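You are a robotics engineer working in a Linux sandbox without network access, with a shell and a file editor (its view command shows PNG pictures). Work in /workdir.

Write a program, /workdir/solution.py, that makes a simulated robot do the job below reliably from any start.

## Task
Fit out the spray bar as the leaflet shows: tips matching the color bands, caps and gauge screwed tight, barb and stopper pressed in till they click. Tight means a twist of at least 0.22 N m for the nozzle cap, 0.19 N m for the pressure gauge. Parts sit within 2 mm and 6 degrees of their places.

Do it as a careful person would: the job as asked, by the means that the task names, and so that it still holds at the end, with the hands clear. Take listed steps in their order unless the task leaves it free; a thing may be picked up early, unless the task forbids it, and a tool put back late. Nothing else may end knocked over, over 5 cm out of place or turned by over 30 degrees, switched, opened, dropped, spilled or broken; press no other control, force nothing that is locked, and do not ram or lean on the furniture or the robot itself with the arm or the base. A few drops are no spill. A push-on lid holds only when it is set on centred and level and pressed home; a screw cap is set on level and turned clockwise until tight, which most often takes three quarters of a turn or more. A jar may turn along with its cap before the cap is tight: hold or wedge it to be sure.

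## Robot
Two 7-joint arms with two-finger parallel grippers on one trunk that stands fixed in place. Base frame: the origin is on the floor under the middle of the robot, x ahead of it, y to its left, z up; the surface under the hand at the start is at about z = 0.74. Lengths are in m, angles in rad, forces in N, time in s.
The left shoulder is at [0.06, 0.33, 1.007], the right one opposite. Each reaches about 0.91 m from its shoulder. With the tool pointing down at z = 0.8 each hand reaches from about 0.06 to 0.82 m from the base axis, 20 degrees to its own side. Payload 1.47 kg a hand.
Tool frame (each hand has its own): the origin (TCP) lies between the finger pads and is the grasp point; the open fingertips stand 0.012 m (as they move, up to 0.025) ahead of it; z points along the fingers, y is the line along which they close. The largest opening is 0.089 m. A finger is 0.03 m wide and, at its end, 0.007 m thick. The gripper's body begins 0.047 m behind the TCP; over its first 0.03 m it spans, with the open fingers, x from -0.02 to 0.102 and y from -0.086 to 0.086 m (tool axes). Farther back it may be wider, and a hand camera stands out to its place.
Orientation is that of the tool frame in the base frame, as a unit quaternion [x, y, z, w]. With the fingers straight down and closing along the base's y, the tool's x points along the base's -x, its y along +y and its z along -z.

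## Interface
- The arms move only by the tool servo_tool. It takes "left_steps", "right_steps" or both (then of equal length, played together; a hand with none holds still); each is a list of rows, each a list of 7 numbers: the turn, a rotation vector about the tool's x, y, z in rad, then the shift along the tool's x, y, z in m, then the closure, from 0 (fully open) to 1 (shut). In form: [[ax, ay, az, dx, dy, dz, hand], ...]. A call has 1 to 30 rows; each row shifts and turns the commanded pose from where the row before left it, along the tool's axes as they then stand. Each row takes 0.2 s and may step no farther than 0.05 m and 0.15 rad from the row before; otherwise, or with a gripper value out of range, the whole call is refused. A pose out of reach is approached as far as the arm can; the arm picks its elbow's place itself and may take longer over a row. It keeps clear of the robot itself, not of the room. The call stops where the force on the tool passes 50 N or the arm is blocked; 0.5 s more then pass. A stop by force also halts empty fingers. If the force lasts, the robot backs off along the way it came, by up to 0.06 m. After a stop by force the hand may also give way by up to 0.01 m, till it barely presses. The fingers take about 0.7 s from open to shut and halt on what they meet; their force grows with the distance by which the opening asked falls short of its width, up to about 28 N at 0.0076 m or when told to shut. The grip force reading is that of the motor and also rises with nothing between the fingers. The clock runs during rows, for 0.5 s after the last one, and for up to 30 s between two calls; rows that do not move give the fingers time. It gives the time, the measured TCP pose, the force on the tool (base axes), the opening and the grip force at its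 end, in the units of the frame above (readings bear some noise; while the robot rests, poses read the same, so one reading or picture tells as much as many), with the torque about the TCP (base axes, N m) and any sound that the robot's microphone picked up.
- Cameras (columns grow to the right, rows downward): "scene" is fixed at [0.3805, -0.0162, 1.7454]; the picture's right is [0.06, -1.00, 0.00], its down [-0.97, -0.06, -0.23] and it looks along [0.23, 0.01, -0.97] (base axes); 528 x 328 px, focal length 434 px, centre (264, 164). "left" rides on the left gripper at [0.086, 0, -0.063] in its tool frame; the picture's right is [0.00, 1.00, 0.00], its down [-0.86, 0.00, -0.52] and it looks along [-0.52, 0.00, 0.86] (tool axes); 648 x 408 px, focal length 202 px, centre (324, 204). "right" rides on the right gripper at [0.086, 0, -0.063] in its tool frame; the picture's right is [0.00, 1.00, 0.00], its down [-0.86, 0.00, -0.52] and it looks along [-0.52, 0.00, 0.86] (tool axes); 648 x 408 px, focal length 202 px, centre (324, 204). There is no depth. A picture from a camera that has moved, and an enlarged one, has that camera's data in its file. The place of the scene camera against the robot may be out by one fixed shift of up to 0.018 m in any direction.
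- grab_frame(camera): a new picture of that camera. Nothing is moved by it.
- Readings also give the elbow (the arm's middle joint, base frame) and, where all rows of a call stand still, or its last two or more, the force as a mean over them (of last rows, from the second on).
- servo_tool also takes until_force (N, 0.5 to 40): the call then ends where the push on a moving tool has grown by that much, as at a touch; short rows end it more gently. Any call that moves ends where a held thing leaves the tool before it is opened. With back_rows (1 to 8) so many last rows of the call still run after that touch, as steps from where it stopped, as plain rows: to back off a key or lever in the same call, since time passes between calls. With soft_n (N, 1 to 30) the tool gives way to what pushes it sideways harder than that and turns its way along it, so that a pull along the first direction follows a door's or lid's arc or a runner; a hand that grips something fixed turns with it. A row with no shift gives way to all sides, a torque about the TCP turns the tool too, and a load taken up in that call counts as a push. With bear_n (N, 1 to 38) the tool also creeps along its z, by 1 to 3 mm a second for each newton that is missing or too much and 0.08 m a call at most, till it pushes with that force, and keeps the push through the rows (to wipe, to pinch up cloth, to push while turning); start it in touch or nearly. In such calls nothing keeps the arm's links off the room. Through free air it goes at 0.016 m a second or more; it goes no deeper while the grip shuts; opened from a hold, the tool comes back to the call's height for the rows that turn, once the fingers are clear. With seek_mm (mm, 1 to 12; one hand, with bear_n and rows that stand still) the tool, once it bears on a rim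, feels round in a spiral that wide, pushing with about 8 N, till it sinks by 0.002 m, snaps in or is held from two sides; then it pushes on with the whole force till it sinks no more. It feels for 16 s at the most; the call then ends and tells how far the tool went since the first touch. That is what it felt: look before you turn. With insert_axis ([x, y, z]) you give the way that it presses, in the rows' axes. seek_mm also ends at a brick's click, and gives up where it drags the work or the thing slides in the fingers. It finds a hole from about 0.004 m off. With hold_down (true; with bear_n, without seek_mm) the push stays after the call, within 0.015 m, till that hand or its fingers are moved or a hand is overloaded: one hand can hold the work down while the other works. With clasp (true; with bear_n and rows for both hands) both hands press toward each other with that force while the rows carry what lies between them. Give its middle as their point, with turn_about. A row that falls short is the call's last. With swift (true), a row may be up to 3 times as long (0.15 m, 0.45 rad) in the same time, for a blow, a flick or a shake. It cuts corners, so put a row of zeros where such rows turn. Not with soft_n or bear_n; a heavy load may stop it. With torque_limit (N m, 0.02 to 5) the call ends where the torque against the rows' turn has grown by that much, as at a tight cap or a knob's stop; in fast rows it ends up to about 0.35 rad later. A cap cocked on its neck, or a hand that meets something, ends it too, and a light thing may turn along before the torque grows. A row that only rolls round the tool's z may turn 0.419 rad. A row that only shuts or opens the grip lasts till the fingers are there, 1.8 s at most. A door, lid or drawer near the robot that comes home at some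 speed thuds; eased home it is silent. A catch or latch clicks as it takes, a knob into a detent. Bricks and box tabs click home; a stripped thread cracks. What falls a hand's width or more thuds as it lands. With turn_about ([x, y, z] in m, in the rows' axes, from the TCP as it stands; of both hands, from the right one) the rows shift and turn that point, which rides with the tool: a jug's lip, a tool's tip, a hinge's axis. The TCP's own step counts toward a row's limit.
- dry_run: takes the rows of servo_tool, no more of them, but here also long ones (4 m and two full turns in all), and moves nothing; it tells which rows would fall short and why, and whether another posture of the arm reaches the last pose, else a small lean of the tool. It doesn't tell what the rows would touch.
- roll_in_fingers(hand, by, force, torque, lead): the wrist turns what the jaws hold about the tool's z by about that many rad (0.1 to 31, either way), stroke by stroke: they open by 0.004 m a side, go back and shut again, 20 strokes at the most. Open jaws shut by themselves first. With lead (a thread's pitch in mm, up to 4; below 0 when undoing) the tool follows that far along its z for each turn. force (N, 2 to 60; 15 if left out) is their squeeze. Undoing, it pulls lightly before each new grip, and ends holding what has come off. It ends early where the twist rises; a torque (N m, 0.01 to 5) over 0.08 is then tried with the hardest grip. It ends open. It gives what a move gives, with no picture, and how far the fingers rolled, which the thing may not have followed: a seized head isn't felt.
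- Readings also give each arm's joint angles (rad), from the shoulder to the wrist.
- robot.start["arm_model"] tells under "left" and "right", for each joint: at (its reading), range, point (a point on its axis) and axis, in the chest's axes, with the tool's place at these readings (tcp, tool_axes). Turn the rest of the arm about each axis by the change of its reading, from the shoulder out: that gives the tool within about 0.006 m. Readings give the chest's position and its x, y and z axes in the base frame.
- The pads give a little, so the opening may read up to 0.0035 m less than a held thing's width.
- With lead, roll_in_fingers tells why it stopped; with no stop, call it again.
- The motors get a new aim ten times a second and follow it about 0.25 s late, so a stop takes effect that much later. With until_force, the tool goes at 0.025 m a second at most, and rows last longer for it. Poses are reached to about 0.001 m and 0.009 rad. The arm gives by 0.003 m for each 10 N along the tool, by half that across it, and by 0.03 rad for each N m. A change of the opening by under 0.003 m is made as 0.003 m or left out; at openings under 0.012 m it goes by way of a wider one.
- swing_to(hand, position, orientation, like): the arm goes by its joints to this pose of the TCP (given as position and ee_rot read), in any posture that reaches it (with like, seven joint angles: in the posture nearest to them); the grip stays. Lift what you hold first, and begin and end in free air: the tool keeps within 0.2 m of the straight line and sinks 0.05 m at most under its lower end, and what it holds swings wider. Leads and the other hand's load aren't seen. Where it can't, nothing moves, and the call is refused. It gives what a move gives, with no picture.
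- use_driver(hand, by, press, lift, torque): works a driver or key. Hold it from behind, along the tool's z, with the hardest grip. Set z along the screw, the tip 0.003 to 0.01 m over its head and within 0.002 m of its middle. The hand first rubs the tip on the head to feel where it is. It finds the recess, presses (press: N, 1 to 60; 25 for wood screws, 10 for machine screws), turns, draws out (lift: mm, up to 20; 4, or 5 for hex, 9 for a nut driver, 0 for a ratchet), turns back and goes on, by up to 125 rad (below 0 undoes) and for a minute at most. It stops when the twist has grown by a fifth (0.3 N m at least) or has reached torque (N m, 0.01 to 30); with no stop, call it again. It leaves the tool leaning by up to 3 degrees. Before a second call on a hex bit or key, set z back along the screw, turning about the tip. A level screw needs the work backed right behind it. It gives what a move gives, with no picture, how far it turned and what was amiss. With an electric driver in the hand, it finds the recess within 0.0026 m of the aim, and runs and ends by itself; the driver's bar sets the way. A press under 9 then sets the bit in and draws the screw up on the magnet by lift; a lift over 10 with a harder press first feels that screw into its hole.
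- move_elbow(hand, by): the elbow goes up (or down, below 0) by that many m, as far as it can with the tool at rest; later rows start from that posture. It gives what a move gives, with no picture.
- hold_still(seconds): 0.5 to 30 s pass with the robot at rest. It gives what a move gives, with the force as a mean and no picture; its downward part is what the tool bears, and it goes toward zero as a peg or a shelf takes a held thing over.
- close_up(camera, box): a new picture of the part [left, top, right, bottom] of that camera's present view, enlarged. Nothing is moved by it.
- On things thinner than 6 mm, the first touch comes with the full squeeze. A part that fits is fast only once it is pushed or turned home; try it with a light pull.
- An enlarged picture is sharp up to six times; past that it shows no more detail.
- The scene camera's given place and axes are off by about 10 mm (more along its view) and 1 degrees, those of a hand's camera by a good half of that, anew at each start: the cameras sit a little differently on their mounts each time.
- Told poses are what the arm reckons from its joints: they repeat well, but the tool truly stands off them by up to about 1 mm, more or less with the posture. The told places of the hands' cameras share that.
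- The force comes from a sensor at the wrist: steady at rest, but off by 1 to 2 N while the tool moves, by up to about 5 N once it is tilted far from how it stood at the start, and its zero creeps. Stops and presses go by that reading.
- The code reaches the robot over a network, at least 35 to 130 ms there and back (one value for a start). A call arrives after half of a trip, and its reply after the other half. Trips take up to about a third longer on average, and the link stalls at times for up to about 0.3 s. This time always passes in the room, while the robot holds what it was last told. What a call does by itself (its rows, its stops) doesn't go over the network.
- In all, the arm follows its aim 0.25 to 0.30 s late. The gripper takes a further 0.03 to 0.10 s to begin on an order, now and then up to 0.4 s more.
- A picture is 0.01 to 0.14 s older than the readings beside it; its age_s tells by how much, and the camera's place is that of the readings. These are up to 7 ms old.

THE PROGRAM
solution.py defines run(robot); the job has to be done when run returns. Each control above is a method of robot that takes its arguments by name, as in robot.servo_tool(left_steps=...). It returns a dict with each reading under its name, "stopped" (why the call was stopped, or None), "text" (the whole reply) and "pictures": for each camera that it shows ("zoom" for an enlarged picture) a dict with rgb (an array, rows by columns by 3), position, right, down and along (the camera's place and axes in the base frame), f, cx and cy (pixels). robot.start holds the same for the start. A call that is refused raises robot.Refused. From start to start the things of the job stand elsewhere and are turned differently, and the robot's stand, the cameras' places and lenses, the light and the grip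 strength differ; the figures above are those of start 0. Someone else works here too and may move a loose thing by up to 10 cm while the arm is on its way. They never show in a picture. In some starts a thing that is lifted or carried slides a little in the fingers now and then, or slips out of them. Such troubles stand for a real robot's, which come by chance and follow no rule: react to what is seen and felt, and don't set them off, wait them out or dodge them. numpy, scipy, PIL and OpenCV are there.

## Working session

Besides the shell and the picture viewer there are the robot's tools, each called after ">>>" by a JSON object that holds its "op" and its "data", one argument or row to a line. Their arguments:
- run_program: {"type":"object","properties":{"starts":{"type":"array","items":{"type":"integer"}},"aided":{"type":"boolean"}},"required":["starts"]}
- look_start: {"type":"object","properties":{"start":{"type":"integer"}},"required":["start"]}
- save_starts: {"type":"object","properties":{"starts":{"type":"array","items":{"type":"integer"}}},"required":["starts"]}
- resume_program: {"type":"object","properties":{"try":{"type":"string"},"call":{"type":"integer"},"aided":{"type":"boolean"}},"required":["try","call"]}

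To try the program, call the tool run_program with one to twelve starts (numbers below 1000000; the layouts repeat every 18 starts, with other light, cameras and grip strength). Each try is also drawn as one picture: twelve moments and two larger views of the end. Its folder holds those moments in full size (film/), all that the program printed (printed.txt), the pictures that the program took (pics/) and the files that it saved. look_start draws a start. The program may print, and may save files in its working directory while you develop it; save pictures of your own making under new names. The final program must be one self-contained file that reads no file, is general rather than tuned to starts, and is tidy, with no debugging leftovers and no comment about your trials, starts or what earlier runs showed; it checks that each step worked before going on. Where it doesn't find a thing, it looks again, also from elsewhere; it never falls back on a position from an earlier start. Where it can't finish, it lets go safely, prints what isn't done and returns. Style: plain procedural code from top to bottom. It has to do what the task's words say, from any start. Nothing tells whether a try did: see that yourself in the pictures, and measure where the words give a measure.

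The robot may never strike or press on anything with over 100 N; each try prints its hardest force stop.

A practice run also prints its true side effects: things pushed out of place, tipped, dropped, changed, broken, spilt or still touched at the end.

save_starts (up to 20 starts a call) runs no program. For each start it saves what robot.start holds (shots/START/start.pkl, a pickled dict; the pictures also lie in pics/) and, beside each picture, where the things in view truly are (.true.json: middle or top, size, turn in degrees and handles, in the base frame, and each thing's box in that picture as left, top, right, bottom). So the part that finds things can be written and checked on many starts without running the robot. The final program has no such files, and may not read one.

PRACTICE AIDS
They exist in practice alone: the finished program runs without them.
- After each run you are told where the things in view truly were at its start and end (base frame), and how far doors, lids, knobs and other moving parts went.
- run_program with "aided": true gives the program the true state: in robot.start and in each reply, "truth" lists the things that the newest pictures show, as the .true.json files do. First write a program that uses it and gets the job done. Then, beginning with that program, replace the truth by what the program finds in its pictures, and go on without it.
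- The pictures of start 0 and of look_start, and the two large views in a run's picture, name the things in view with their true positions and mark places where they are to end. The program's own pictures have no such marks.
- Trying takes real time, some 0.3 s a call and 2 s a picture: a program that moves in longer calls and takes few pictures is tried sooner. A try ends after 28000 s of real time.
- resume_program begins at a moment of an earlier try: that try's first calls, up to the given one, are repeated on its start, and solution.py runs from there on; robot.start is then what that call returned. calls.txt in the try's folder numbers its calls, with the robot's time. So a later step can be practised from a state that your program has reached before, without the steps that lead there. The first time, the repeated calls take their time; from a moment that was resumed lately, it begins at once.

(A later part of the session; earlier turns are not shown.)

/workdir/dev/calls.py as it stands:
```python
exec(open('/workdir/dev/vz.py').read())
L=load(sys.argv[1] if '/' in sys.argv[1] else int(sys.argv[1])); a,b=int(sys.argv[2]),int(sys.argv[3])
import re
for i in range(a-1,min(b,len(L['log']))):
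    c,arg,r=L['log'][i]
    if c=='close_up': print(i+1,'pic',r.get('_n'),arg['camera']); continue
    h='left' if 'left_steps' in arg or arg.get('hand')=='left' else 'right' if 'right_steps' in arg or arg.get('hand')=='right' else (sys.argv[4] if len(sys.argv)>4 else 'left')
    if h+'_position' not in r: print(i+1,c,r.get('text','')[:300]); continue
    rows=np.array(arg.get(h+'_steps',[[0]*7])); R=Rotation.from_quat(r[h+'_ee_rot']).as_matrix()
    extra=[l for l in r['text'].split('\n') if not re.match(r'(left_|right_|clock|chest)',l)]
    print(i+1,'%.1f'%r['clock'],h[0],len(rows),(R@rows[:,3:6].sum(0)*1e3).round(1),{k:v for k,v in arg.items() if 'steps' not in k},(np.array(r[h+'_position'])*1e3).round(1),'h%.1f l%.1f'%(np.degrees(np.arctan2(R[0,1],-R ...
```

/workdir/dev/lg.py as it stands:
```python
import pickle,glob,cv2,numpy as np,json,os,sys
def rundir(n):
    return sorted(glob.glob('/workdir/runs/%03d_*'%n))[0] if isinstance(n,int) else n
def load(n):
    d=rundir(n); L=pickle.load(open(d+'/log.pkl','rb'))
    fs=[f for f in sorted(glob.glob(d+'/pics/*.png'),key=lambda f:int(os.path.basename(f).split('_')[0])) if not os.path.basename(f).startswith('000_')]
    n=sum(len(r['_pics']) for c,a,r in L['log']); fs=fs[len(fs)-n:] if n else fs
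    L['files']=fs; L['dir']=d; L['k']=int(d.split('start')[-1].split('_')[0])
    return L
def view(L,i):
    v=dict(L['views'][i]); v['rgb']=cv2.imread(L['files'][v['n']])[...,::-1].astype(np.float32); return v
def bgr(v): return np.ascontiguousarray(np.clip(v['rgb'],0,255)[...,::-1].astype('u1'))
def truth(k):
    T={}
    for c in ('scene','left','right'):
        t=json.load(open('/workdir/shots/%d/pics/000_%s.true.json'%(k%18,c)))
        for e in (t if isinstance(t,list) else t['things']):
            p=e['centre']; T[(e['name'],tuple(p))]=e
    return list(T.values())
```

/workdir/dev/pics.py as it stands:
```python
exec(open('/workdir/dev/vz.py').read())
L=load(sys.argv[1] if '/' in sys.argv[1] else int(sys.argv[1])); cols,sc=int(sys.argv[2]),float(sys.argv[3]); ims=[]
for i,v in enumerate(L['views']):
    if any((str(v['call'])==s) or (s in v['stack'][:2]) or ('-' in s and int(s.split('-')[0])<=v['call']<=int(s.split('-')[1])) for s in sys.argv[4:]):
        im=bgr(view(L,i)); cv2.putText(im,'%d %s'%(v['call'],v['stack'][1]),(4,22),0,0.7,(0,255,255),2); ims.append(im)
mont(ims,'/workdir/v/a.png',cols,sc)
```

```bash
cd /workdir; cut -c1-260 runs/019_start7/notes.txt | sed 's/the commanded pose.*//' 
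```

```text
  58 34 close [('strainer', 0.84)]
  58 34 PLAN strainer [368.6, -12.2]  right 1.01 [-50.0, 30.0, 30.0, 30.0] 21.5 0.0
  69 37 hover strainer [-0.1, 0.2, 0.0] 0.93
  74 40 down False [0.2, 0.0, -0.1] [0.4, -0.1, -0.1]
  75 42 shut 18.9 27.5 [0.4, -0.3, -0.4]
  84 46 held strainer [0.4, 0.0] 0.83 slid [-0.6, 0.0, -1.8] 0.63 0.75 18.9
  84 47 port nozzle [1.4, 0.0] 0.97
  93 50 feed [0.0, 0.0] False 19.6 1.95 [-0.6, -0.3] [0.6, -0.1, -0.9]
  97 54 port nozzle [0.0, -0.2] 0.82
  97 54 sits strainer [-0.1, -0.3, 1.6] 0.99
 102 58 close [('gasket', 0.77)]
 106 62 close [('gasket', 0.78)]
 110 66 close [('gasket', 0.79)]
 114 70 close [('gasket', 0.77)]
 114 70 PLAN gasket [588.7, 170.8]  right 1.36 [40.0, 35.0, 30.0, 35.0] -0.5 -2.0
 121 73 hover gasket [0.5, -0.4, 0.0] 0.89
 126 76 down False [0.1, -0.9, 0.2] [0.5, -0.4, -0.6]
 128 78 shut 18.9 12.8 [0.6, -0.1, -0.6]
 136 82 held gasket [0.6, 0.0] 0.69 slid [1.1, 0.0, 1.7] -0.44 0.84 18.9
 136 83 port nozzle [0.1, 0.4] 0.73
 141 86 feed [0.0, 0.0] True -0.71 0.56 [0.3, 0.1] [0.7, -0.1, 0.4]
 146 90 port nozzle [-0.2, -0.4] 0.96
 146 90 sits gasket [-0.4, -0.3, 3.5] 0.85
 155 95 bear 25.0 {} 2.6 [1.0, 0.2, -1.6] [-9.2, -8.8, 25.0] 0.0 
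 155 95 tamp -0.85 -2.45 [1.0, 0.2] [-9.2, -8.8, 25.0] 
 158 98 port nozzle [-0.2, 0.3] 0.95
 158 98 sits gasket [-0.2, -0.1, 8.2] 0.96
 171 103 close [('green tip', 0.9)]
 171 103 PLAN green tip [458.5, -103.4]  left 1.3 [-50.0, 30.0, -20.0, 30.0] 5.55 0.0
 178 106 hover green tip [0.6, 0.0, 0.0] 0.94
 184 110 down False [0.1, 0.0, -0.2] [0.8, -0.3, 0.5]
 186 112 shut 12.9 27.8 [1.0, 0.0, 0.3]
 195 116 held green tip [0.4, 0.0] 0.8 slid [-1.2, 0.0, -1.2] 4.26 0.95 12.9
 195 117 port nozzle [0.4, -1.5] 0.97
 202 121 feed [0.0, 0.0] True 3.1 2.39 [0.0, -0.3] [0.9, -0.2, 1.0]
 206 125 port nozzle [-0.2, -0.3] 0.67
 206 125 sits green tip [-0.4, 0.2, 5.1] 0.96
 216 130 close [('cap', 0.66)]
 221 134 close [('cap', 0.67)]
 221 134 PLAN cap [664.5, 249.1]  left 3.13 [-10.0, 0.0, -20.0, 0.0] 1.5 -12.0
 236 138 hover cap [0.7, -1.0, 0.0] 0.9
 242 140 down False [-0.2, 0.8, -0.1] [0.4, -0.3, 0.0]
 243 142 shut 33.6 27.8 [0.6, 0.0, -0.1]
 251 146 held cap [1.0, 0.5] 0.63 slid [-1.5, 0.0, -2.2] -0.72 0.8 33.6
 251 147 port nozzle [-0.1, 0.4] 0.67
 258 150 feed [0.0, 0.0] True 7.7 -5.17 [0.6, -0.6] [0.6, -0.5, 0.2]
 263 153 turn 59.81 -0.9 8.59 [-2.0, 1.6, 3.1] 0.04 False 
 277 160 turn 180.19 -0.7 8.39 [5.1, -0.5, 1.1] 0.04 False 
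 291 167 turn 300.05 -1.8 9.55 [7.0, -0.6, -0.1] 0.04 False 
 302 173 pull [43.8]
 303 174 turn 358.38 -1.3 9.05 [-2.6, -1.4, 1.1] 0.32 True 
 311 180 close [('gauge', 0.46)]
 311 180 PLAN gauge [461.7, -244.2]  left 0.21 [-60.0, 30.0, -10.0, 30.0] 16.5 0.0
 318 183 hover gauge [0.4, 1.0, 0.0] 0.5
 323 185 down False [0.5, 0.4, 0.5] [0.9, -0.2, 0.6]
 325 187 shut 49.7 27.4 [0.8, 0.0, 3.1]
 335 191 held gauge [1.4, 0.0] 0.61 slid [0.0, -0.2, 2.4] 2.21 0.75 49.7
 335 192 port gauge port [0.7, -0.5] 0.81
 342 196 feed [0.0, 0.0] True 6.39 10.7 [1.2, 0.2] [6.3, -1.0, -0.9]
 347 199 turn 59.83 -0.21 6.59 [0.5, -0.8, 4.2] 0.03 False 
 361 206 turn 179.82 -0.41 6.79 [-5.1, 1.9, 8.2] 0.05 False 
 376 213 turn 299.64 -0.81 7.19 [-1.5, 2.2, 4.5] 0.04 False 
 390 220 turn 419.72 -1.01 7.39 [0.7, 0.6, 0.6] -0.01 False 
 404 227 turn 539.66 -1.31 7.69 [2.6, 1.5, 0.5] 0.02 False 
 417 234 turn 659.89 -1.61 7.99 [-2.9, 0.3, 2.9] 0.04 False 
 431 241 turn 780.02 -2.61 8.99 [2.1, 2.2, 0.6] 0.0 False 
 444 248 turn 900.05 -2.71 9.09 [2.1, -1.8, 0.8] 0.01 False 
 458 255 turn 1020.24 -3.01 9.39 [-1.8, -0.4, 4.5] 0.03 False 
 469 261 pull [63.2]
 470 262 turn 1079.75 -3.91 10.29 [0.9, -1.8, 0.5] 0.44 True 
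 483 269 close [('barb', 0.73)]
 483 269 PLAN barb [726.3, -312.2]  right 5.27 [159.3, -37.0, 20.0, 60.0] 29.43 -22.0
 499 272 hover barb [0.8, 0.3, 0.0] 0.89
 506 275 down False [0.7, 0.3, -0.2] [-0.4, 0.0, -0.2]
 508 277 shut 17.7 28.1 [-0.1, 0.4, -0.2]
 522 282 held barb [0.0, 0.0] 0.89 slid [-0.1, -0.1, -0.2] 0.24 0.87 17.7
 522 283 port inlet [-0.8, 2.0] 0.95
 531 287 feed [0.0, 0.0] True 11.57 18.16 [-0.1, -0.3] [0.4, 0.3, 1.1]
 534 288 bear 20.0 {} 3.0 [0.1, 0.1, -2.1] [-7.3, -7.8, 20.1] 17.7 heard: snap
 534 288 press 12.93 16.06 [1.8, 0.6]
 547 296 bear 10.0 {} 2.6 [0.2, 0.7, -0.2] [-1.4, -2.5, 10.0] 0.0 
 547 296 tamp 1.03 0.83 [0.2, 0.6] [-1.4, -2.5, 10.0] snap
 551 299 port inlet [-0.1, 0.5] 0.28
 551 299 sits barb [0.0, 0.0, 1.2] 0.97
 551 299 PLAN stopper [439.6, 0.3]  right 3.84 [-40.9, -25.0, 10.0, 65.0] 7.5 -18.0
 560 302 hover stopper [-0.9, 1.3, 0.0] 0.49
 568 306 down False [-0.2, 0.0, 0.2] [-1.3, 0.9, -0.3]
 569 308 shut 23.9 27.7 [-1.3, 1.1, -0.1]
 580 312 held stopper [0.1, 0.0] 0.45 slid [1.3, -0.2, -1.3] -2.27 0.55 23.9
 580 313 port flush port [1.6, -0.3] 0.99
 589 318 feed [0.0, 0.0] True 6.7 0.58 [-0.4, -0.3] [0.1, 0.5, 0.7]
 592 319 bear 20.0 {} 3.0 [-0.7, -0.3, -0.4] [-9.0, -0.2, 20.1] 23.9 
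 592 319 press 6.82 0.18 [-0.2, -0.2]
 595 320 bear 30.0 {} 3.0 [-0.4, -0.1, 0.0] [-14.1, -1.4, 30.2] 23.9 
 595 320 press 6.59 0.18 [-0.2, -0.2]
 598 321 bear 38.0 {} 3.0 [-0.2, -0.1, -0.2] [-17.6, -2.1, 38.6] 23.9 
 598 321 press 6.56 -0.02 [-0.1, -0.2]
 610 329 bear 38.0 {} 2.6 [1.4, -0.3, -0.9] [-18.1, -4.1, 37.7] 0.0 
 610 329 tamp 2.43 1.53 [1.5, -0.4] [-18.1, -4.1, 37.7] 
 614 332 port flush port [-5.0, -1.5] 0.06
 614 332 sits stopper [-0.9, 0.4, -0.3] 0.81
```

```bash
cd /workdir; ls -l --time-style=full-iso runs/019_start*/notes.txt | awk '{print $7,$9}'; for k in 1 2 3 5 8; do echo == $k; grep -E "bear|sought|tamp|press|pull|TROUBLE|swing|REFUSED| feed " runs/019_start$k/notes.txt | awk -v k=$k 'k!=5 || $1<330 || $1>1056' | sed 's/the commanded pose.*//; s/stopped in row [0-9]* ([a-z]* hand)//' | cut -c1-250; done
```

```text
00:33:47.195284206 runs/019_start1/notes.txt
00:35:43.979076745 runs/019_start2/notes.txt
00:36:10.956033167 runs/019_start3/notes.txt
01:06:13.154847488 runs/019_start5/notes.txt
00:31:24.468536503 runs/019_start7/notes.txt
00:33:41.678494325 runs/019_start8/notes.txt
== 1
  89 51 feed [0.0, 0.0] False 21.1 0.35 [0.4, -0.4] [0.2, 0.3, 0.1]
 136 80 feed [0.0, 0.0] True 0.0 0.15 [0.2, 0.2] [-0.1, 0.0, 0.9]
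 149 89 bear 25.0 {} 2.6 [1.2, 0.8, -7.1] [-11.0, -2.0, 24.5] 0.0 
 149 89 tamp 4.92 -2.18 [1.3, 0.8] [-11.0, -2.0, 24.5] 
 187 112 feed [0.0, 0.0] True 1.0 4.1 [0.2, -0.1] [0.5, -0.1, 0.5]
 204 113 bear 14.0 {'seek_mm': 4} 17.2 [0.2, 0.6, -2.2] [-6.6, -2.8, 11.4] 12.7 the right tool went since the first touch: [0.0001, 0.0005, -0.0018]
 204 113 sought 3.19 1.9 [0.6, 0.2]
 263 148 feed [0.0, 0.0] True 7.81 -6.68 [0.1, -0.2] [0.6, 0.1, 0.4]
 323 180 pull [38.6]
 334 187 pull [28.3, 35.8]
 381 210 feed [0.0, 0.0] True 0.79 15.71 [0.9, 0.4] [2.1, 1.8, 0.5]
 384 211 bear 10.0 {'seek_mm': 4} 2.7 [1.4, 1.0, -5.5] [1.2, 0.8, 1.5] 50.0 the right tool went since the first touch: [0.0006, 0.0006, -0.0056] : it sank and bears again, or is held from two sides; 
 384 211 sought 6.26 10.21 [1.8, 1.1]
 535 295 pull [53.0]
 578 311 TROUBLE the right arm stopped on its way: : the held thing left the tool; 
 642 345 swing [0.2, 0.0, -0.2, 1.9, 0.0, 1.1, 0.1]
 658 354 TROUBLE GIVEUP no barb was found
 707 378 feed [0.0, 0.0] True 6.59 0.54 [-0.2, 0.2] [0.7, 1.0, 0.7]
 710 379 bear 20.0 {} 2.9 [-0.4, 0.3, -0.4] [-9.9, 0.3, 20.1] 23.9 
 710 379 press 6.62 0.14 [0.3, 0.4]
 713 380 bear 30.0 {} 3.0 [0.1, -0.4, -0.2] [-15.1, 0.1, 30.2] 23.9 
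 713 380 press 6.63 -0.06 [0.7, 0.1]
 716 381 bear 38.0 {} 3.0 [0.1, -0.1, -0.2] [-19.2, -0.3, 38.4] 23.9 
 716 381 press 6.68 -0.26 [1.0, 0.1]
 730 389 bear 38.0 {} 2.6 [0.6, 0.2, -2.0] [-16.2, -1.1, 37.5] 0.0 heard: snap
 730 389 tamp 2.23 0.23 [0.6, 0.0] [-16.2, -1.1, 37.5] snap
== 2
 134 56 TROUBLE the left hand met something on its way down
 184 81 feed [0.0, 0.0] True 13.09 8.15 [0.1, -0.5] [-0.8, -1.6, -0.3]
 201 82 bear 8.0 {'seek_mm': 4} 17.6 [1.6, -0.1, -7.5] [2.6, 1.2, 5.1] 18.5 the right tool went since the first touch: [0.0013, 0.0, 0.0]
 201 82 sought 20.6 0.65 [2.0, 0.2]
 238 105 feed [0.0, 0.0] True -0.89 0.76 [-0.1, -0.5] [-0.6, -2.3, 0.3]
 252 115 bear 25.0 {} 2.6 [1.3, -0.5, -6.6] [-11.5, -2.2, 25.0] 0.0 
 252 115 tamp 4.55 -2.05 [1.2, -0.3] [-11.5, -2.2, 25.0] 
 292 141 feed [0.0, 0.0] True 2.9 3.2 [-0.7, -0.3] [-0.3, -2.1, 0.5]
 340 173 feed [0.0, 0.0] True -1.31 2.44 [0.4, -0.2] [-0.7, -2.0, -0.3]
 343 174 bear 10.0 {'seek_mm': 4} 3.0 [0.1, -0.4, -9.5] [0.0, -2.1, 0.1] 33.9 the right tool went since the first touch: [-0.0009, -0.0001, -0.0096] : it sank and bears again, or is held from two sides; 
 343 174 sought 8.2 -7.06 [0.2, -0.4]
 395 204 pull [21.0, 22.2, 24.1, 27.9, 28.9, 28.0, 24.9, 36.2]
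 404 210 pull [60.8]
 449 235 feed [0.0, 0.0] True 6.6 9.6 [0.0, -0.8] [0.2, -0.5, 0.5]
 578 300 pull [63.2]
 665 346 feed [0.0, 0.0] True 2.4 24.16 [-0.9, 0.1] [-0.1, 0.1, -0.2]
 674 347 bear 10.0 {'seek_mm': 4} 8.3 [-3.5, -0.9, -9.5] [-0.2, -0.2, 0.9] 17.1 the left tool went since the first touch: [-0.0031, -0.0006, 0.0003] : it sank and bears again, or is held from two sides; 
 674 347 sought 11.8 14.66 [-0.6, 0.0]
 676 348 bear 20.0 {} 2.9 [1.0, -0.4, -0.9] [-9.1, 4.4, 19.7] 17.1 
 676 348 press 12.68 13.76 [0.7, -0.5]
 679 349 bear 30.0 {} 3.0 [0.0, 0.7, -0.9] [-14.3, 7.3, 29.5] 17.5 heard: snap
 679 349 press 13.56 12.86 [0.9, -0.5]
 684 352 TROUBLE the left arm stopped on its way: : the held thing left the tool; 
 755 391 swing [0.2, 0.0, -0.2, 1.9, 0.0, 1.1, 0.1]
 760 395 TROUBLE GIVEUP no barb was found
 809 416 feed [0.0, 0.0] True -1.47 8.21 [-0.1, 0.3] [0.0, -3.8, -1.0]
 813 417 bear 10.0 {'seek_mm': 4} 3.3 [-2.7, -0.5, -6.7] [-0.9, -3.5, 0.0] 24.1 the right tool went since the first touch: [-0.0023, -0.0002, -0.0062] : it sank and bears again, or is held from two sides; 
 813 417 sought 4.95 1.51 [-2.1, -0.4]
 826 418 bear 10.0 {'seek_mm': 4} 12.9 [-2.8, 0.6, -1.5] [1.1, -3.9, -0.8] 24.1 the right tool went since the first touch: [-0.0025, 0.0003, -0.0015] : it sank and bears again, or is held from two sides; 
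 826 418 sought 5.2 0.01 [-2.9, 0.0]
 826 419 bear 20.0 {} 0.8 [0.0, 0.0, 0.1] [0.2, -3.8, -0.5] 24.1 
 826 419 press 5.1 0.11 [-2.9, 0.0]
 827 420 bear 30.0 {} 0.8 [0.0, 0.0, 0.0] [0.1, -3.9, -0.7] 24.1 
 827 420 press 5.1 0.11 [-2.9, 0.1]
 828 421 bear 38.0 {} 0.8 [0.0, 0.0, 0.0] [0.0, -3.7, -0.8] 24.1 
 828 421 press 5.1 0.11 [-2.9, 0.1]
 841 429 bear 38.0 {} 2.6 [1.5, 0.1, -0.7] [-15.8, -2.6, 37.6] 0.0 
 841 429 tamp 2.93 2.23 [1.5, 0.1] [-15.8, -2.6, 37.6] 
== 3
 105 53 TROUBLE the strainer is not where it was seen
 114 57 swing [0.4, 0.0, -0.3, 1.9, 0.0, 1.1, 0.1]
 154 82 feed [0.0, 0.0] False 19.5 1.55 [0.4, 0.2] [0.2, 0.8, 0.0]
 200 106 feed [0.0, 0.0] True -1.17 0.66 [-0.2, -0.3] [0.0, 0.6, 0.6]
 213 115 bear 25.0 {} 2.7 [2.0, -1.3, -6.0] [-9.1, -0.7, 25.4] 0.0 
 213 115 tamp 4.05 -1.95 [2.1, -1.2] [-9.1, -0.7, 25.4] 
 258 137 feed [0.0, 0.0] True 1.4 3.91 [0.0, 0.5] [0.3, 0.9, 0.4]
 265 138 bear 14.0 {'seek_mm': 4} 7.5 [-1.4, 0.1, -1.7] [0.3, 1.1, 0.9] 12.8 the right tool went since the first touch: [-0.0015, -0.0005, -0.001] : it sank and bears again, or is held from two sides; 
 265 138 sought 3.08 2.21 [-0.1, 0.3]
 322 172 feed [0.0, 0.0] True 2.9 -1.23 [-0.6, 0.4] [0.0, 0.6, -0.2]
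 340 173 bear 10.0 {'seek_mm': 4} 17.6 [-1.5, 0.1, -7.3] [-1.2, -6.3, 7.5] 32.8 the right tool went since the first touch: [-0.0008, 0.0001, -0.0004]
 340 173 sought 10.22 -8.53 [-0.6, 0.3]
 395 202 pull [35.0]
 404 208 pull [56.2]
 441 225 swing [-0.1, 0.0, 0.1, 1.9, 0.0, 1.1, 0.1]
 452 232 feed [0.0, 0.0] True 0.2 16.44 [0.5, 0.1] [0.9, 1.5, 0.4]
 470 233 bear 10.0 {'seek_mm': 4} 18.1 [1.0, 1.0, -6.1] [0.8, 1.6, 7.7] 48.8 the right tool went since the first touch: [-0.0001, -0.0001, -0.0003]
 470 233 sought 6.27 10.34 [1.4, 1.1]
 598 298 pull [92.1]
 660 324 feed [0.0, 0.0] True 1.67 26.26 [-0.3, 0.1] [-0.4, 0.7, 1.3]
 664 325 bear 10.0 {'seek_mm': 4} 3.8 [-1.4, -0.2, -10.1] [0.1, 1.7, 2.3] 17.6 the left tool went since the first touch: [-0.001, -0.0006, -0.0107] : it sank and bears again, or is held from two sides; 
 664 325 sought 11.26 16.16 [0.1, 0.1]
 667 326 bear 20.0 {} 3.0 [1.3, -0.5, -1.3] [-3.3, 3.2, 19.7] 17.6 
 667 326 press 11.91 14.86 [2.8, -0.8]
 670 327 bear 30.0 {} 3.1 [-0.9, 0.9, -1.8] [-9.3, 7.9, 30.9] 17.6 heard: snap
 670 327 press 13.3 13.06 [2.7, -0.3]
 673 329 TROUBLE the left arm stopped on its way: : the held thing left the tool; 
 685 335 swing [0.0, 0.0, 0.0, 1.9, 0.0, 1.1, 0.1]
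 752 372 TROUBLE GIVEUP no barb was found
 759 374 swing [0.2, 0.0, -0.1, 1.9, 0.0, 1.1, 0.1]
 798 397 feed [0.0, 0.0] True 1.8 6.27 [0.0, -0.5] [-0.2, 1.3, -0.2]
 816 398 bear 10.0 {'seek_mm': 4} 17.7 [-0.6, -0.7, -5.7] [6.3, 9.6, 7.8] 24.0 the right tool went since the first touch: [-0.0005, -0.0003, -0.0004]
 816 398 sought 7.0 0.57 [0.2, -0.6]
 819 399 bear 20.0 {} 3.0 [-0.2, 0.0, -0.2] [0.2, 9.8, 19.0] 24.0 
 819 399 press 7.03 0.37 [0.3, -0.7]
 822 400 bear 30.0 {} 3.0 [-0.2, 0.1, -0.3] [-6.2, 9.7, 30.5] 24.0 
 822 400 press 7.15 0.07 [0.4, -0.7]
 825 401 bear 38.0 {} 3.0 [-0.4, 0.0, -0.5] [-10.8, 9.7, 38.6] 24.0 
 825 401 press 7.51 -0.43 [0.3, -0.7]
 837 409 bear 38.0 {} 2.6 [-0.4, -0.6, -2.0] [-18.2, 2.2, 37.8] 0.0 heard: snap
 837 409 tamp 2.73 0.83 [-0.4, -1.3] [-18.2, 2.2, 37.8] snap
== 5
  96 52 feed [0.0, 0.0] False 19.8 1.74 [-0.4, -1.0] [0.8, 0.5, -0.6]
 130 75 TROUBLE the jaws did not shut on the gasket
 154 88 TROUBLE the jaws did not shut on the gasket
 196 107 TROUBLE the right arm stopped on its way: : the held thing left the tool; 
 230 128 feed [0.0, 0.0] True -2.31 1.77 [-0.1, 0.5] [0.0, -0.1, -0.8]
 244 138 bear 25.0 {} 2.7 [1.4, 1.7, -3.3] [-8.5, -2.5, 24.0] 0.0 
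 244 138 tamp 5.86 2.56 [1.5, 1.6] [-8.5, -2.5, 24.0] 
 253 145 bear 25.0 {} 2.7 [0.5, -0.1, -2.9] [-9.8, -4.7, 24.9] 0.0 
 253 145 tamp 5.66 2.76 [0.6, -0.1] [-9.8, -4.7, 24.9] 
 263 152 bear 25.0 {} 2.6 [1.5, 0.7, -2.2] [-6.2, -2.8, 23.7] 0.0 
 263 152 tamp 4.17 1.97 [1.5, 0.8] [-6.2, -2.8, 23.7] 
 275 159 swing [-0.2, 0.0, 0.2, 1.9, 0.0, 1.1, 0.1]
 310 180 feed [0.0, 0.0] True -1.0 6.7 [-0.6, 0.1] [0.0, -0.1, 0.3]
 328 181 bear 14.0 {'seek_mm': 4} 17.2 [0.3, -1.5, -0.4] [-2.3, 0.2, 8.2] 12.9 the right tool went since the first touch: [0.0005, -0.0018, -0.0004]
 328 181 sought -0.6 6.3 [0.2, -1.3]
1073 405 TROUBLE GIVEUP the red tip could not be fitted
1105 423 feed [0.0, 0.0] True 8.1 -5.88 [0.6, 0.2] [-0.5, 0.2, 0.0]
1147 446 pull [47.0]
1189 470 feed [0.0, 0.0] True 2.92 13.4 [0.4, -0.7] [-0.6, 0.2, -1.2]
1206 471 bear 10.0 {'seek_mm': 4} 17.6 [0.6, 0.2, -4.0] [3.0, 1.9, 6.5] 49.1 the right tool went since the first touch: [0.0, 0.0, -0.0002]
1206 471 sought 6.9 9.4 [0.7, 0.1]
1345 542 pull [66.3]
1439 590 feed [0.0, 0.0] False 12.2 14.54 [0.3, 0.1] [-0.2, 0.5, 1.0]
1442 591 bear 20.0 {} 3.0 [0.7, 0.4, 0.7] [-10.1, 3.1, 18.9] 17.5 
1442 591 press 12.4 14.34 [0.5, 0.0]
1445 592 bear 30.0 {} 3.1 [-0.3, -0.2, -1.2] [-18.1, 4.9, 30.6] 17.5 heard: snap
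1445 592 press 13.6 13.14 [0.7, -0.1]
1458 600 bear 10.0 {} 2.6 [1.2, 0.1, -33.7] [-2.8, 2.1, 10.3] 25.7 
1458 600 tamp -4.48 -36.68 [1.2, 0.1] [-2.8, 2.1, 10.3] snappop
1524 628 swing [0.0, 0.0, 0.1, 1.9, 0.0, 1.1, 0.1]
1558 647 feed [0.0, 0.0] True 7.1 1.5 [0.4, 0.1] [-0.2, 0.7, -0.5]
1561 648 bear 20.0 {} 3.0 [0.4, 0.1, -0.1] [-12.8, -1.0, 20.3] 23.8 
1561 648 press 7.2 1.4 [0.6, 0.0]
1564 649 bear 30.0 {} 3.1 [0.0, 0.0, 0.0] [-18.8, -1.9, 30.0] 23.8 
1564 649 press 7.2 1.4 [0.7, 0.0]
1567 650 bear 38.0 {} 3.0 [-0.1, -0.1, -0.1] [-23.6, -2.8, 38.3] 23.8 
1567 650 press 7.3 1.3 [0.7, -0.1]
1580 658 bear 38.0 {} 2.7 [0.4, -0.2, -1.6] [-23.0, -2.2, 37.3] 0.0 heard: snap
1580 658 tamp 2.71 1.11 [0.4, -0.2] [-23.0, -2.2, 37.3] snap
== 8
  90 49 feed [0.0, 0.0] False 18.49 2.55 [0.3, -0.1] [0.0, 0.2, 0.6]
 139 83 feed [0.0, 0.0] True 0.71 -0.14 [0.3, -0.1] [-0.5, 0.0, 1.2]
 152 92 bear 25.0 {} 2.5 [1.8, -0.8, -5.4] [-10.8, -3.1, 24.7] 0.0 
 152 92 tamp 3.25 -2.15 [1.8, -0.9] [-10.8, -3.1, 24.7] 
 195 116 feed [0.0, 0.0] True 1.5 3.9 [-0.3, -0.1] [0.1, 0.3, 0.8]
 203 117 bear 14.0 {'seek_mm': 4} 7.9 [0.7, 0.4, -2.1] [-0.7, 0.0, 0.5] 12.7 the right tool went since the first touch: [0.0011, 0.0008, -0.0016] : it sank and bears again, or is held from two sides; 
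 203 117 sought 3.6 1.8 [0.4, 0.3]
 254 149 feed [0.0, 0.0] True 7.88 -6.45 [0.6, -0.1] [-0.3, -0.2, 0.6]
 299 175 pull [8.3, 16.9, 21.2, 38.7]
 345 200 feed [0.0, 0.0] True 6.7 10.75 [0.3, -0.4] [1.7, -1.4, -0.3]
 476 272 pull [9.1, 14.1, 14.2, 21.2, 22.2, 23.2, 21.2, 23.2, 67.2]
 612 336 feed [0.0, 0.0] True 2.2 26.44 [-0.4, 0.0] [1.5, -1.4, -1.7]
 630 337 bear 10.0 {'seek_mm': 4} 17.8 [0.1, 2.2, -10.6] [4.1, -5.0, 3.8] 17.5 the left tool went since the first touch: [0.0008, 0.0018, -0.0007]
 630 337 sought 12.2 15.84 [1.2, 0.6]
 633 338 bear 20.0 {} 3.0 [-1.0, -1.1, -1.9] [-6.2, -4.4, 19.2] 17.3 heard: snap
 633 338 press 13.61 13.94 [1.4, -0.5]
 645 346 bear 10.0 {} 2.6 [0.9, 0.2, -0.2] [-4.3, 0.8, 9.8] 0.0 
 645 346 tamp 0.83 0.63 [1.0, 0.4] [-4.3, 0.8, 9.8] snap
 696 373 feed [0.0, 0.0] True 2.65 4.67 [-0.5, -0.2] [-0.5, -0.7, 1.3]
 702 374 bear 10.0 {'seek_mm': 4} 6.1 [-1.6, 0.9, -4.5] [-0.7, -1.3, 1.4] 24.0 the right tool went since the first touch: [-0.0011, 0.0009, -0.0049] : it sank and bears again, or is held from two sides; 
 702 374 sought 6.97 0.17 [-1.1, 0.5]
 705 375 bear 20.0 {} 3.0 [-0.2, -0.2, -0.4] [-10.0, -1.1, 20.0] 24.0 
 705 375 press 7.02 -0.23 [-0.7, 0.5]
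 708 376 bear 30.0 {} 2.9 [-0.3, 0.0, -0.3] [-14.2, -1.0, 30.3] 24.0 
 708 376 press 7.1 -0.53 [-0.6, 0.6]
 711 377 bear 38.0 {} 3.0 [-0.2, -0.1, -0.3] [-17.2, -1.0, 38.7] 24.0 
 711 377 press 7.19 -0.83 [-0.5, 0.5]
 723 385 bear 38.0 {} 2.5 [-0.1, 0.0, -2.0] [-14.8, -0.8, 38.4] 0.0 heard: snap
 723 385 tamp 2.13 0.13 [-0.1, 0.0] [-14.8, -0.8, 38.4] snap
```

```bash
cd /workdir; show(){ awk -v a=$2 -v b=$3 '$2>=a && $2<=b' runs/019_start$1/notes.txt | sed 's/the commanded pose.*//' | cut -c1-200; echo; }; show 2 30 75; show 3 45 70; show 5 56 128; show 1 296 315; python3 dev/calls.py runs/019_start2 349 353 left | cut -c1-190;  python3 dev/calls.py runs/019_start5 592 600 left | cut -c1-190
```

```text
  66 35 close [('strainer', 0.83)]
  77 40 close [('strainer', 0.78)]
  82 44 close [('strainer', 0.79)]
  82 44 PLAN strainer [768.1, 184.2] relay left 2.14 [-140.0, -20.0, -30.0, -20.0] 19.5 0.0
 115 49 hover strainer [-0.1, 0.1, 0.0] 0.86
 120 51 down False [0.1, 0.5, 0.7] [-0.1, 0.0, 0.4]
 121 53 shut 18.9 27.8 [-0.1, -0.1, 0.5]
 134 56 TROUBLE the left hand met something on its way down
 148 63 close [('strainer', 0.79)]
 148 63 PLAN strainer [427.3, -3.7]  right 0.8 [120.0, 30.0, 10.0, 30.0] 21.5 0.0
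 158 66 hover strainer [-1.0, 2.2, 0.0] 0.82
 162 68 down False [0.1, -0.6, -0.3] [-1.0, 0.3, 1.9]
 164 71 shut 18.5 27.9 [-1.0, 0.3, 2.0]
 174 75 held strainer [-0.3, 0.0] 0.72 slid [-0.5, 0.0, -1.6] -1.02 0.78 18.5

  96 50 close [('strainer', 0.85)]
  96 50 PLAN strainer [579.8, -141.0]  right 0.54 [-30.0, 30.0, 0.0, 30.0] 21.5 0.0
 105 53 hover strainer [0.0, 0.0, 0.0] 0.0
 105 53 TROUBLE the strainer is not where it was seen
 114 57 swing [0.4, 0.0, -0.3, 1.9, 0.0, 1.1, 0.1]
 118 61 close []
 123 65 close [('strainer', 0.87)]
 123 65 PLAN strainer [649.4, -216.0]  right 0.11 [10.0, 30.0, 0.0, 30.0] 21.5 0.0
 130 68 hover strainer [-0.2, 0.4, 0.0] 0.92

 100 56 port nozzle [0.0, 0.1] 0.83
 100 56 sits strainer [0.0, -0.3, 3.1] 0.96
 106 60 close [('gasket', 0.77)]
 110 64 close [('gasket', 0.74)]
 115 68 close [('gasket', 0.78)]
 115 68 PLAN gasket [586.2, 152.3]  right 3.47 [86.8, 56.0, 10.0, 20.0] -0.5 4.0
 124 71 hover gasket [1.9, -1.6, 0.0] 0.91
 128 73 down False [0.1, 0.5, -0.8] [0.2, 0.2, -0.6]
 130 75 shut 13.3 0.1 [0.7, 0.4, 0.8]
 130 75 TROUBLE the jaws did not shut on the gasket
 139 81 close [('gasket', 0.79)]
 139 81 PLAN gasket [587.0, 153.1]  right 3.52 [88.1, 41.0, 10.0, 5.0] -0.5 10.0
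 148 84 hover gasket [0.6, -0.8, 0.0] 0.95
 152 86 down False [-0.1, 0.5, 0.4] [0.3, 0.6, -0.5]
 154 88 shut 13.3 0.0 [-0.1, -1.4, 2.6]
 154 88 TROUBLE the jaws did not shut on the gasket
 163 94 close [('gasket', 0.79)]
 163 94 PLAN gasket [585.1, 153.5]  right 4.18 [-99.2, -36.0, 10.0, 0.0] -0.5 -8.0
 175 97 hover gasket [-0.1, -0.9, 0.0] 0.79
 181 100 down True [0.6, 0.2, 0.2] [-0.1, 0.6, -0.1]
 182 101 shut 17.2 8.9 [0.2, 0.1, 0.3]
 193 105 held gasket [0.2, -0.6] 0.24 slid [4.8, -1.3, 8.4] 9.68 0.22 17.2
 193 106 port nozzle [-0.1, 0.4] 0.65
 196 107 TROUBLE the right arm stopped on its way: stopped in row 8 (right hand): the held thing left the tool; 
 198 109 PLAN gasket [589.6, 119.6]  right 1.32 [40.0, 35.0, 10.0, 35.0] -0.5 -2.0
 207 112 hover gasket [0.5, 0.5, 0.0] 0.86
 211 114 down False [0.0, -0.2, 0.8] [-0.1, 0.3, -0.8]
 214 117 shut 18.7 12.4 [0.3, 0.1, -0.8]
 223 121 held gasket [0.0, 0.0] 0.85 slid [0.3, 0.0, 1.6] 0.07 0.94 18.7
 223 122 port nozzle [0.0, -0.3] 0.72
 230 128 feed [0.0, 0.0] True -2.31 1.77 [-0.1, 0.5] [0.0, -0.1, -0.8]

 536 296 turn 1070.91 -3.6 9.89 [0.5, 0.9, 0.2] 0.28 True 
 546 302 close [('barb', 0.69)]
 546 302 PLAN barb [426.8, -358.5] relay right 6.44 [-123.2, 33.0, -35.0, 33.0] 14.5 -16.0
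 564 305 hover barb [0.8, 0.2, 0.0] 0.86
 569 307 down False [0.3, 0.1, 0.8] [0.5, 0.4, 0.0]
 571 309 shut 26.0 27.9 [0.2, 0.6, 0.1]
 578 311 TROUBLE the right arm stopped on its way: stopped in row 23 (right hand): the held thing left the tool; 

349 679.4 l 12 [0. 0. 0.] {'bear_n': 30.0, 'insert_axis': [-0.5398213008934956, 0.032479837600812, 0.8411527942360286]} [748.  134.9 842.9] h-19.5 l33.2 F [-14.3, 7.3, 29.5] Tz -0.04 w17.5 2
350 681.3 l 1 [0. 0. 0.] {} [748.  135.3 842.7] h-19.4 l33.1 F [-0.3, -0.1, -0.3] Tz 0.02 w23.1 0.0 left joints allow a turn about the tool's z of: [3.665, -3.84]
351 682.9 l 5 [ 0.4 -0.5 30. ] {} [751.1 134.4 840.1] h-19.8 l29.0 F [13.4, -4.0, -12.4] Tz -0.02 w25.2 18.3 left joints allow a turn about the tool's z of: [3.665, -3.665]
352 684.0 l 3 [ 2.1  0.4 32.2] {} [749.3 133.6 877.6] h-19.8 l29.1 F [0.1, 0.1, -0.4] Tz 0.0 w24.1 0.0 left joints allow a turn about the tool's z of: [3.665, -3.665] stopped in row 3 (left 
353 685.0 l 1 [0. 0. 0.] {} [749.3 133.6 877.5] h-19.8 l29.1 F [0.1, -0.1, -0.3] Tz 0.01 w30.1 0.1 left joints allow a turn about the tool's z of: [3.665, -3.665]
592 1444.8 l 12 [0. 0. 0.] {'bear_n': 30.0, 'insert_axis': [-0.504248912412341, -0.006859822368177768, 0.8635311095542817]} [699.4 184.  843.2] h-10.1 l30.8 F [-18.1, 4.9, 30.6] Tz -0.11 w17
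593 1446.6 l 1 [0. 0. 0.] {} [699.2 184.1 843. ] h-10.1 l30.9 F [0.0, 0.9, -0.3] Tz -0.08 w23.0 0.0 left joints allow a turn about the tool's z of: [3.84, -3.84]
594 1448.4 l 5 [ 0.3 -0.2 30. ] {} [700.1 183.2 851.3] h-9.9 l29.6 F [-0.1, 0.7, -0.1] Tz -0.08 w25.7 17.1 left joints allow a turn about the tool's z of: [3.84, -3.84] heard: pop
595 1449.7 l 3 [ 0.3 -0.  25.4] {} [700.8 183.7 876.4] h-9.9 l29.6 F [0.1, 0.6, -0.4] Tz -0.06 w25.7 16.8 left joints allow a turn about the tool's z of: [3.84, -3.665]
596 1451.0 l 1 [-0.5 -0.   4.7] {} [699.7 184.  880.9] h-9.9 l30.0 F [0.1, 1.1, -0.6] Tz -0.09 w25.7 27.8 left joints allow a turn about the tool's z of: [3.84, -3.665]
597 1451.8 l 1 [ 0.1 -0.2  2. ] {} [699.8 183.8 882.7] h-9.9 l30.1 F [0.0, 0.9, -0.5] Tz -0.08 w25.7 27.9 left joints allow a turn about the tool's z of: [3.84, -3.665]
598 1452.7 l 1 [0. 0. 0.] {} [699.8 183.8 882.6] h-10.0 l30.0 F [-0.2, 1.0, -0.5] Tz -0.08 w25.7 27.3 left joints allow a turn about the tool's z of: [3.84, -3.665]
599 1455.5 l 11 [ -0.   -0.1 -13.8] {'until_force': 4.0} [699.9 183.3 869. ] h-10.5 l30.0 F [-0.2, 1.0, -0.4] Tz -0.09 w25.7 27.3 left joints allow a turn about the tool's z of: [3.84, -3.66
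600 1458.1 l 10 [0. 0. 0.] {'bear_n': 10.0, 'insert_axis': [-0.5004518517926122, -0.0007677481785974133, 0.8657640293983574]} [701.1 183.7 836.8] h-10.3 l30.3 F [-2.8, 2.1, 10.3] Tz -0.08 w2
```

```bash
cd /workdir; python3 dev/calls.py runs/019_start2 54 58 left | cut -c1-330; python3 dev/calls.py runs/019_start1 309 312 right | cut -c1-420; python3 - <<'E'
import sys; sys.path.insert(0,'/workdir/dev')
from lg import *
for k in range(18):
    G=[e for e in truth(k) if 'gasket' in e['name']]
    ys=[e['centre'] for e in G if e['centre'][2]>0.756]
    for e in G:
        c=np.array(e['centre'])
        if c[2]<0.756:
            x0,y0=ys[0][:2]; dy=(c[1]-y0+0.025)%0.05-0.025
            print(k,c,e['tilt'],'d %.1f'%(1e3*np.hypot(c[0]-x0,dy)),end=' | ')
E
python3 dev/pics.py runs/019_start5 3 0.6 71 84 97 105 106 121
```

```text
54 123.2 l 6 [ 0.1 -0.2 19.6] {} [768.4 184.  808.3] h-139.7 l-19.6 F [-0.2, 0.0, -0.3] Tz -0.01 w18.9 28.0 left joints allow a turn about the tool's z of: [1.222, -5.585]
55 129.2 l 27 [ -62.2 -262.9  101. ] {} [469.3  80.  910.4] h-30.3 l-20.0 F [0.2, 0.0, 0.2] Tz 0.0 w18.9 28.1 left joints allow a turn about the tool's z of: [3.142, -3.665]
56 134.0 l 20 [  0.7   0.1 -97.5] {'until_force': 6.0} [470.   80.1 812.5] h-29.8 l-20.0 F [-0.2, -0.1, 0.4] Tz -0.01 w0.0 22.8 left joints allow a turn about the tool's z of: [3.665, -3.665] stopped in row 20 (left hand): the held thing left the tool; the commanded pose is now the measured one
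57 135.0 l 1 [0. 0. 0.] {} [470.   80.1 812.5] h-29.8 l-20.0 F [0.2, 0.0, 0.4] Tz 0.0 w5.9 0.2 left joints allow a turn about the tool's z of: [3.665, -3.665]
58 136.6 l 5 [-0. -0. 30.] {} [469.8  79.7 842.6] h-29.8 l-20.0 F [0.2, 0.2, 0.0] Tz 0.01 w5.9 0.0 left joints allow a turn about the tool's z of: [3.142, -3.665]
309 571.2 r 1 [0. 0. 0.] {} [ 436.5 -345.5  770.5] h-123.6 l32.9 F [0.2, 0.6, 0.1] Tz 0.03 w26.0 27.9 right joints allow a turn about the tool's z of: [0.349, -6.109]
310 573.0 r 6 [-0.1  0.  20.2] {} [ 436.2 -344.8  791. ] h-123.7 l32.9 F [0.4, 0.3, -0.2] Tz -0.01 w26.0 27.4 right joints allow a turn about the tool's z of: [0.349, -6.109]
311 578.4 r 23 [-322.9  269.   120.8] {} [406.7 119.8 909.5] h-35.3 l32.7 F [0.5, 0.8, 0.0] Tz -0.07 w0.0 22.1 right joints allow a turn about the tool's z of: [0.873, -5.236] heard: thud stopped in row 23 (right hand): the held thing left the tool; the commanded pose is now the measured one
312 579.4 r 1 [0. 0. 0.] {} [407.  119.6 909.7] h-35.4 l32.8 F [0.6, 0.6, -0.1] Tz -0.06 w6.1 0.1 right joints allow a turn about the tool's z of: [0.873, -5.236] heard: thud
1 [0.587 0.145 0.748] 0 d 25.2 | 3 [0.595 0.087 0.748] 0 d 17.7 | 3 [ 0.591 -0.043  0.753] 37 d 13.0 | 5 [0.596 0.235 0.748] 0 d 16.2 | 5 [0.587 0.153 0.748] 0 d 17.3 | 6 [0.589 0.333 0.753] 36 d 13.0 | 6 [0.595 0.285 0.748] 0 d 15.8 | 6 [0.591 0.237 0.748] 0 d 17.0 | 7 [0.596 0.333 0.753] 35 d 14.3 | 9 [0.588 0.157 0.753] 37 d 13.2 | 10 [0.598 0.255 0.748] 0 d 17.0 | 11 [0.586 0.293 0.748] 0 d 23.3 | 11 [0.598 0.236 0.748] 0 d 17.9 | 13 [0.689 0.207 0.753] 37 d 13.0 | 14 [0.632 0.337 0.748] 0 d 18.8 | 15 [0.588 0.053 0.748] 0 d 17.1 | 
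```

View /workdir/v/a.png

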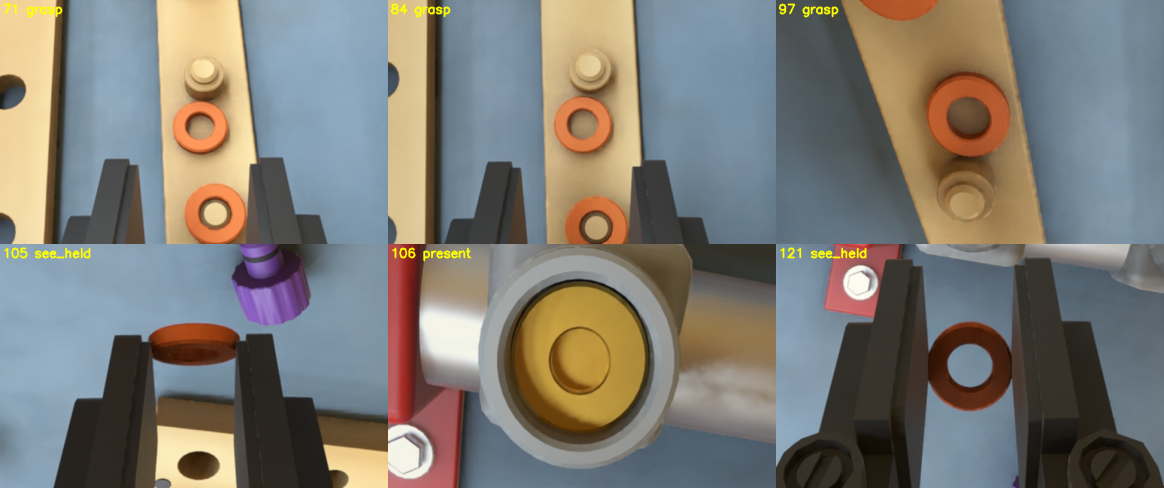

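```bash
cd /workdir; ls runs/019_start1 runs/019_start1/film; python3 - <<'E'
import cv2,glob
fs=sorted(glob.glob('/workdir/runs/019_start1/film/*'))
im=cv2.imread('/workdir/runs/019_start1/film.png'); print(im.shape)
cv2.imwrite('/workdir/v/a.png',cv2.resize(im,None,fx=1300/im.shape[1],fy=1300/im.shape[1],interpolation=cv2.INTER_AREA))
E
```

```text
runs/019_start1:
calls.txt
film
film.png
log.pkl
notes.txt
pics
printed.txt
solution.py

runs/019_start1/film:
00_0s.png
01_29s.png
02_70s.png
03_98s.png
04_127s.png
05_161s.png
06_248s.png
07_308s.png
08_386s.png
09_478s.png
10_664s.png
11_739s.png
(1000, 1280, 3)
```

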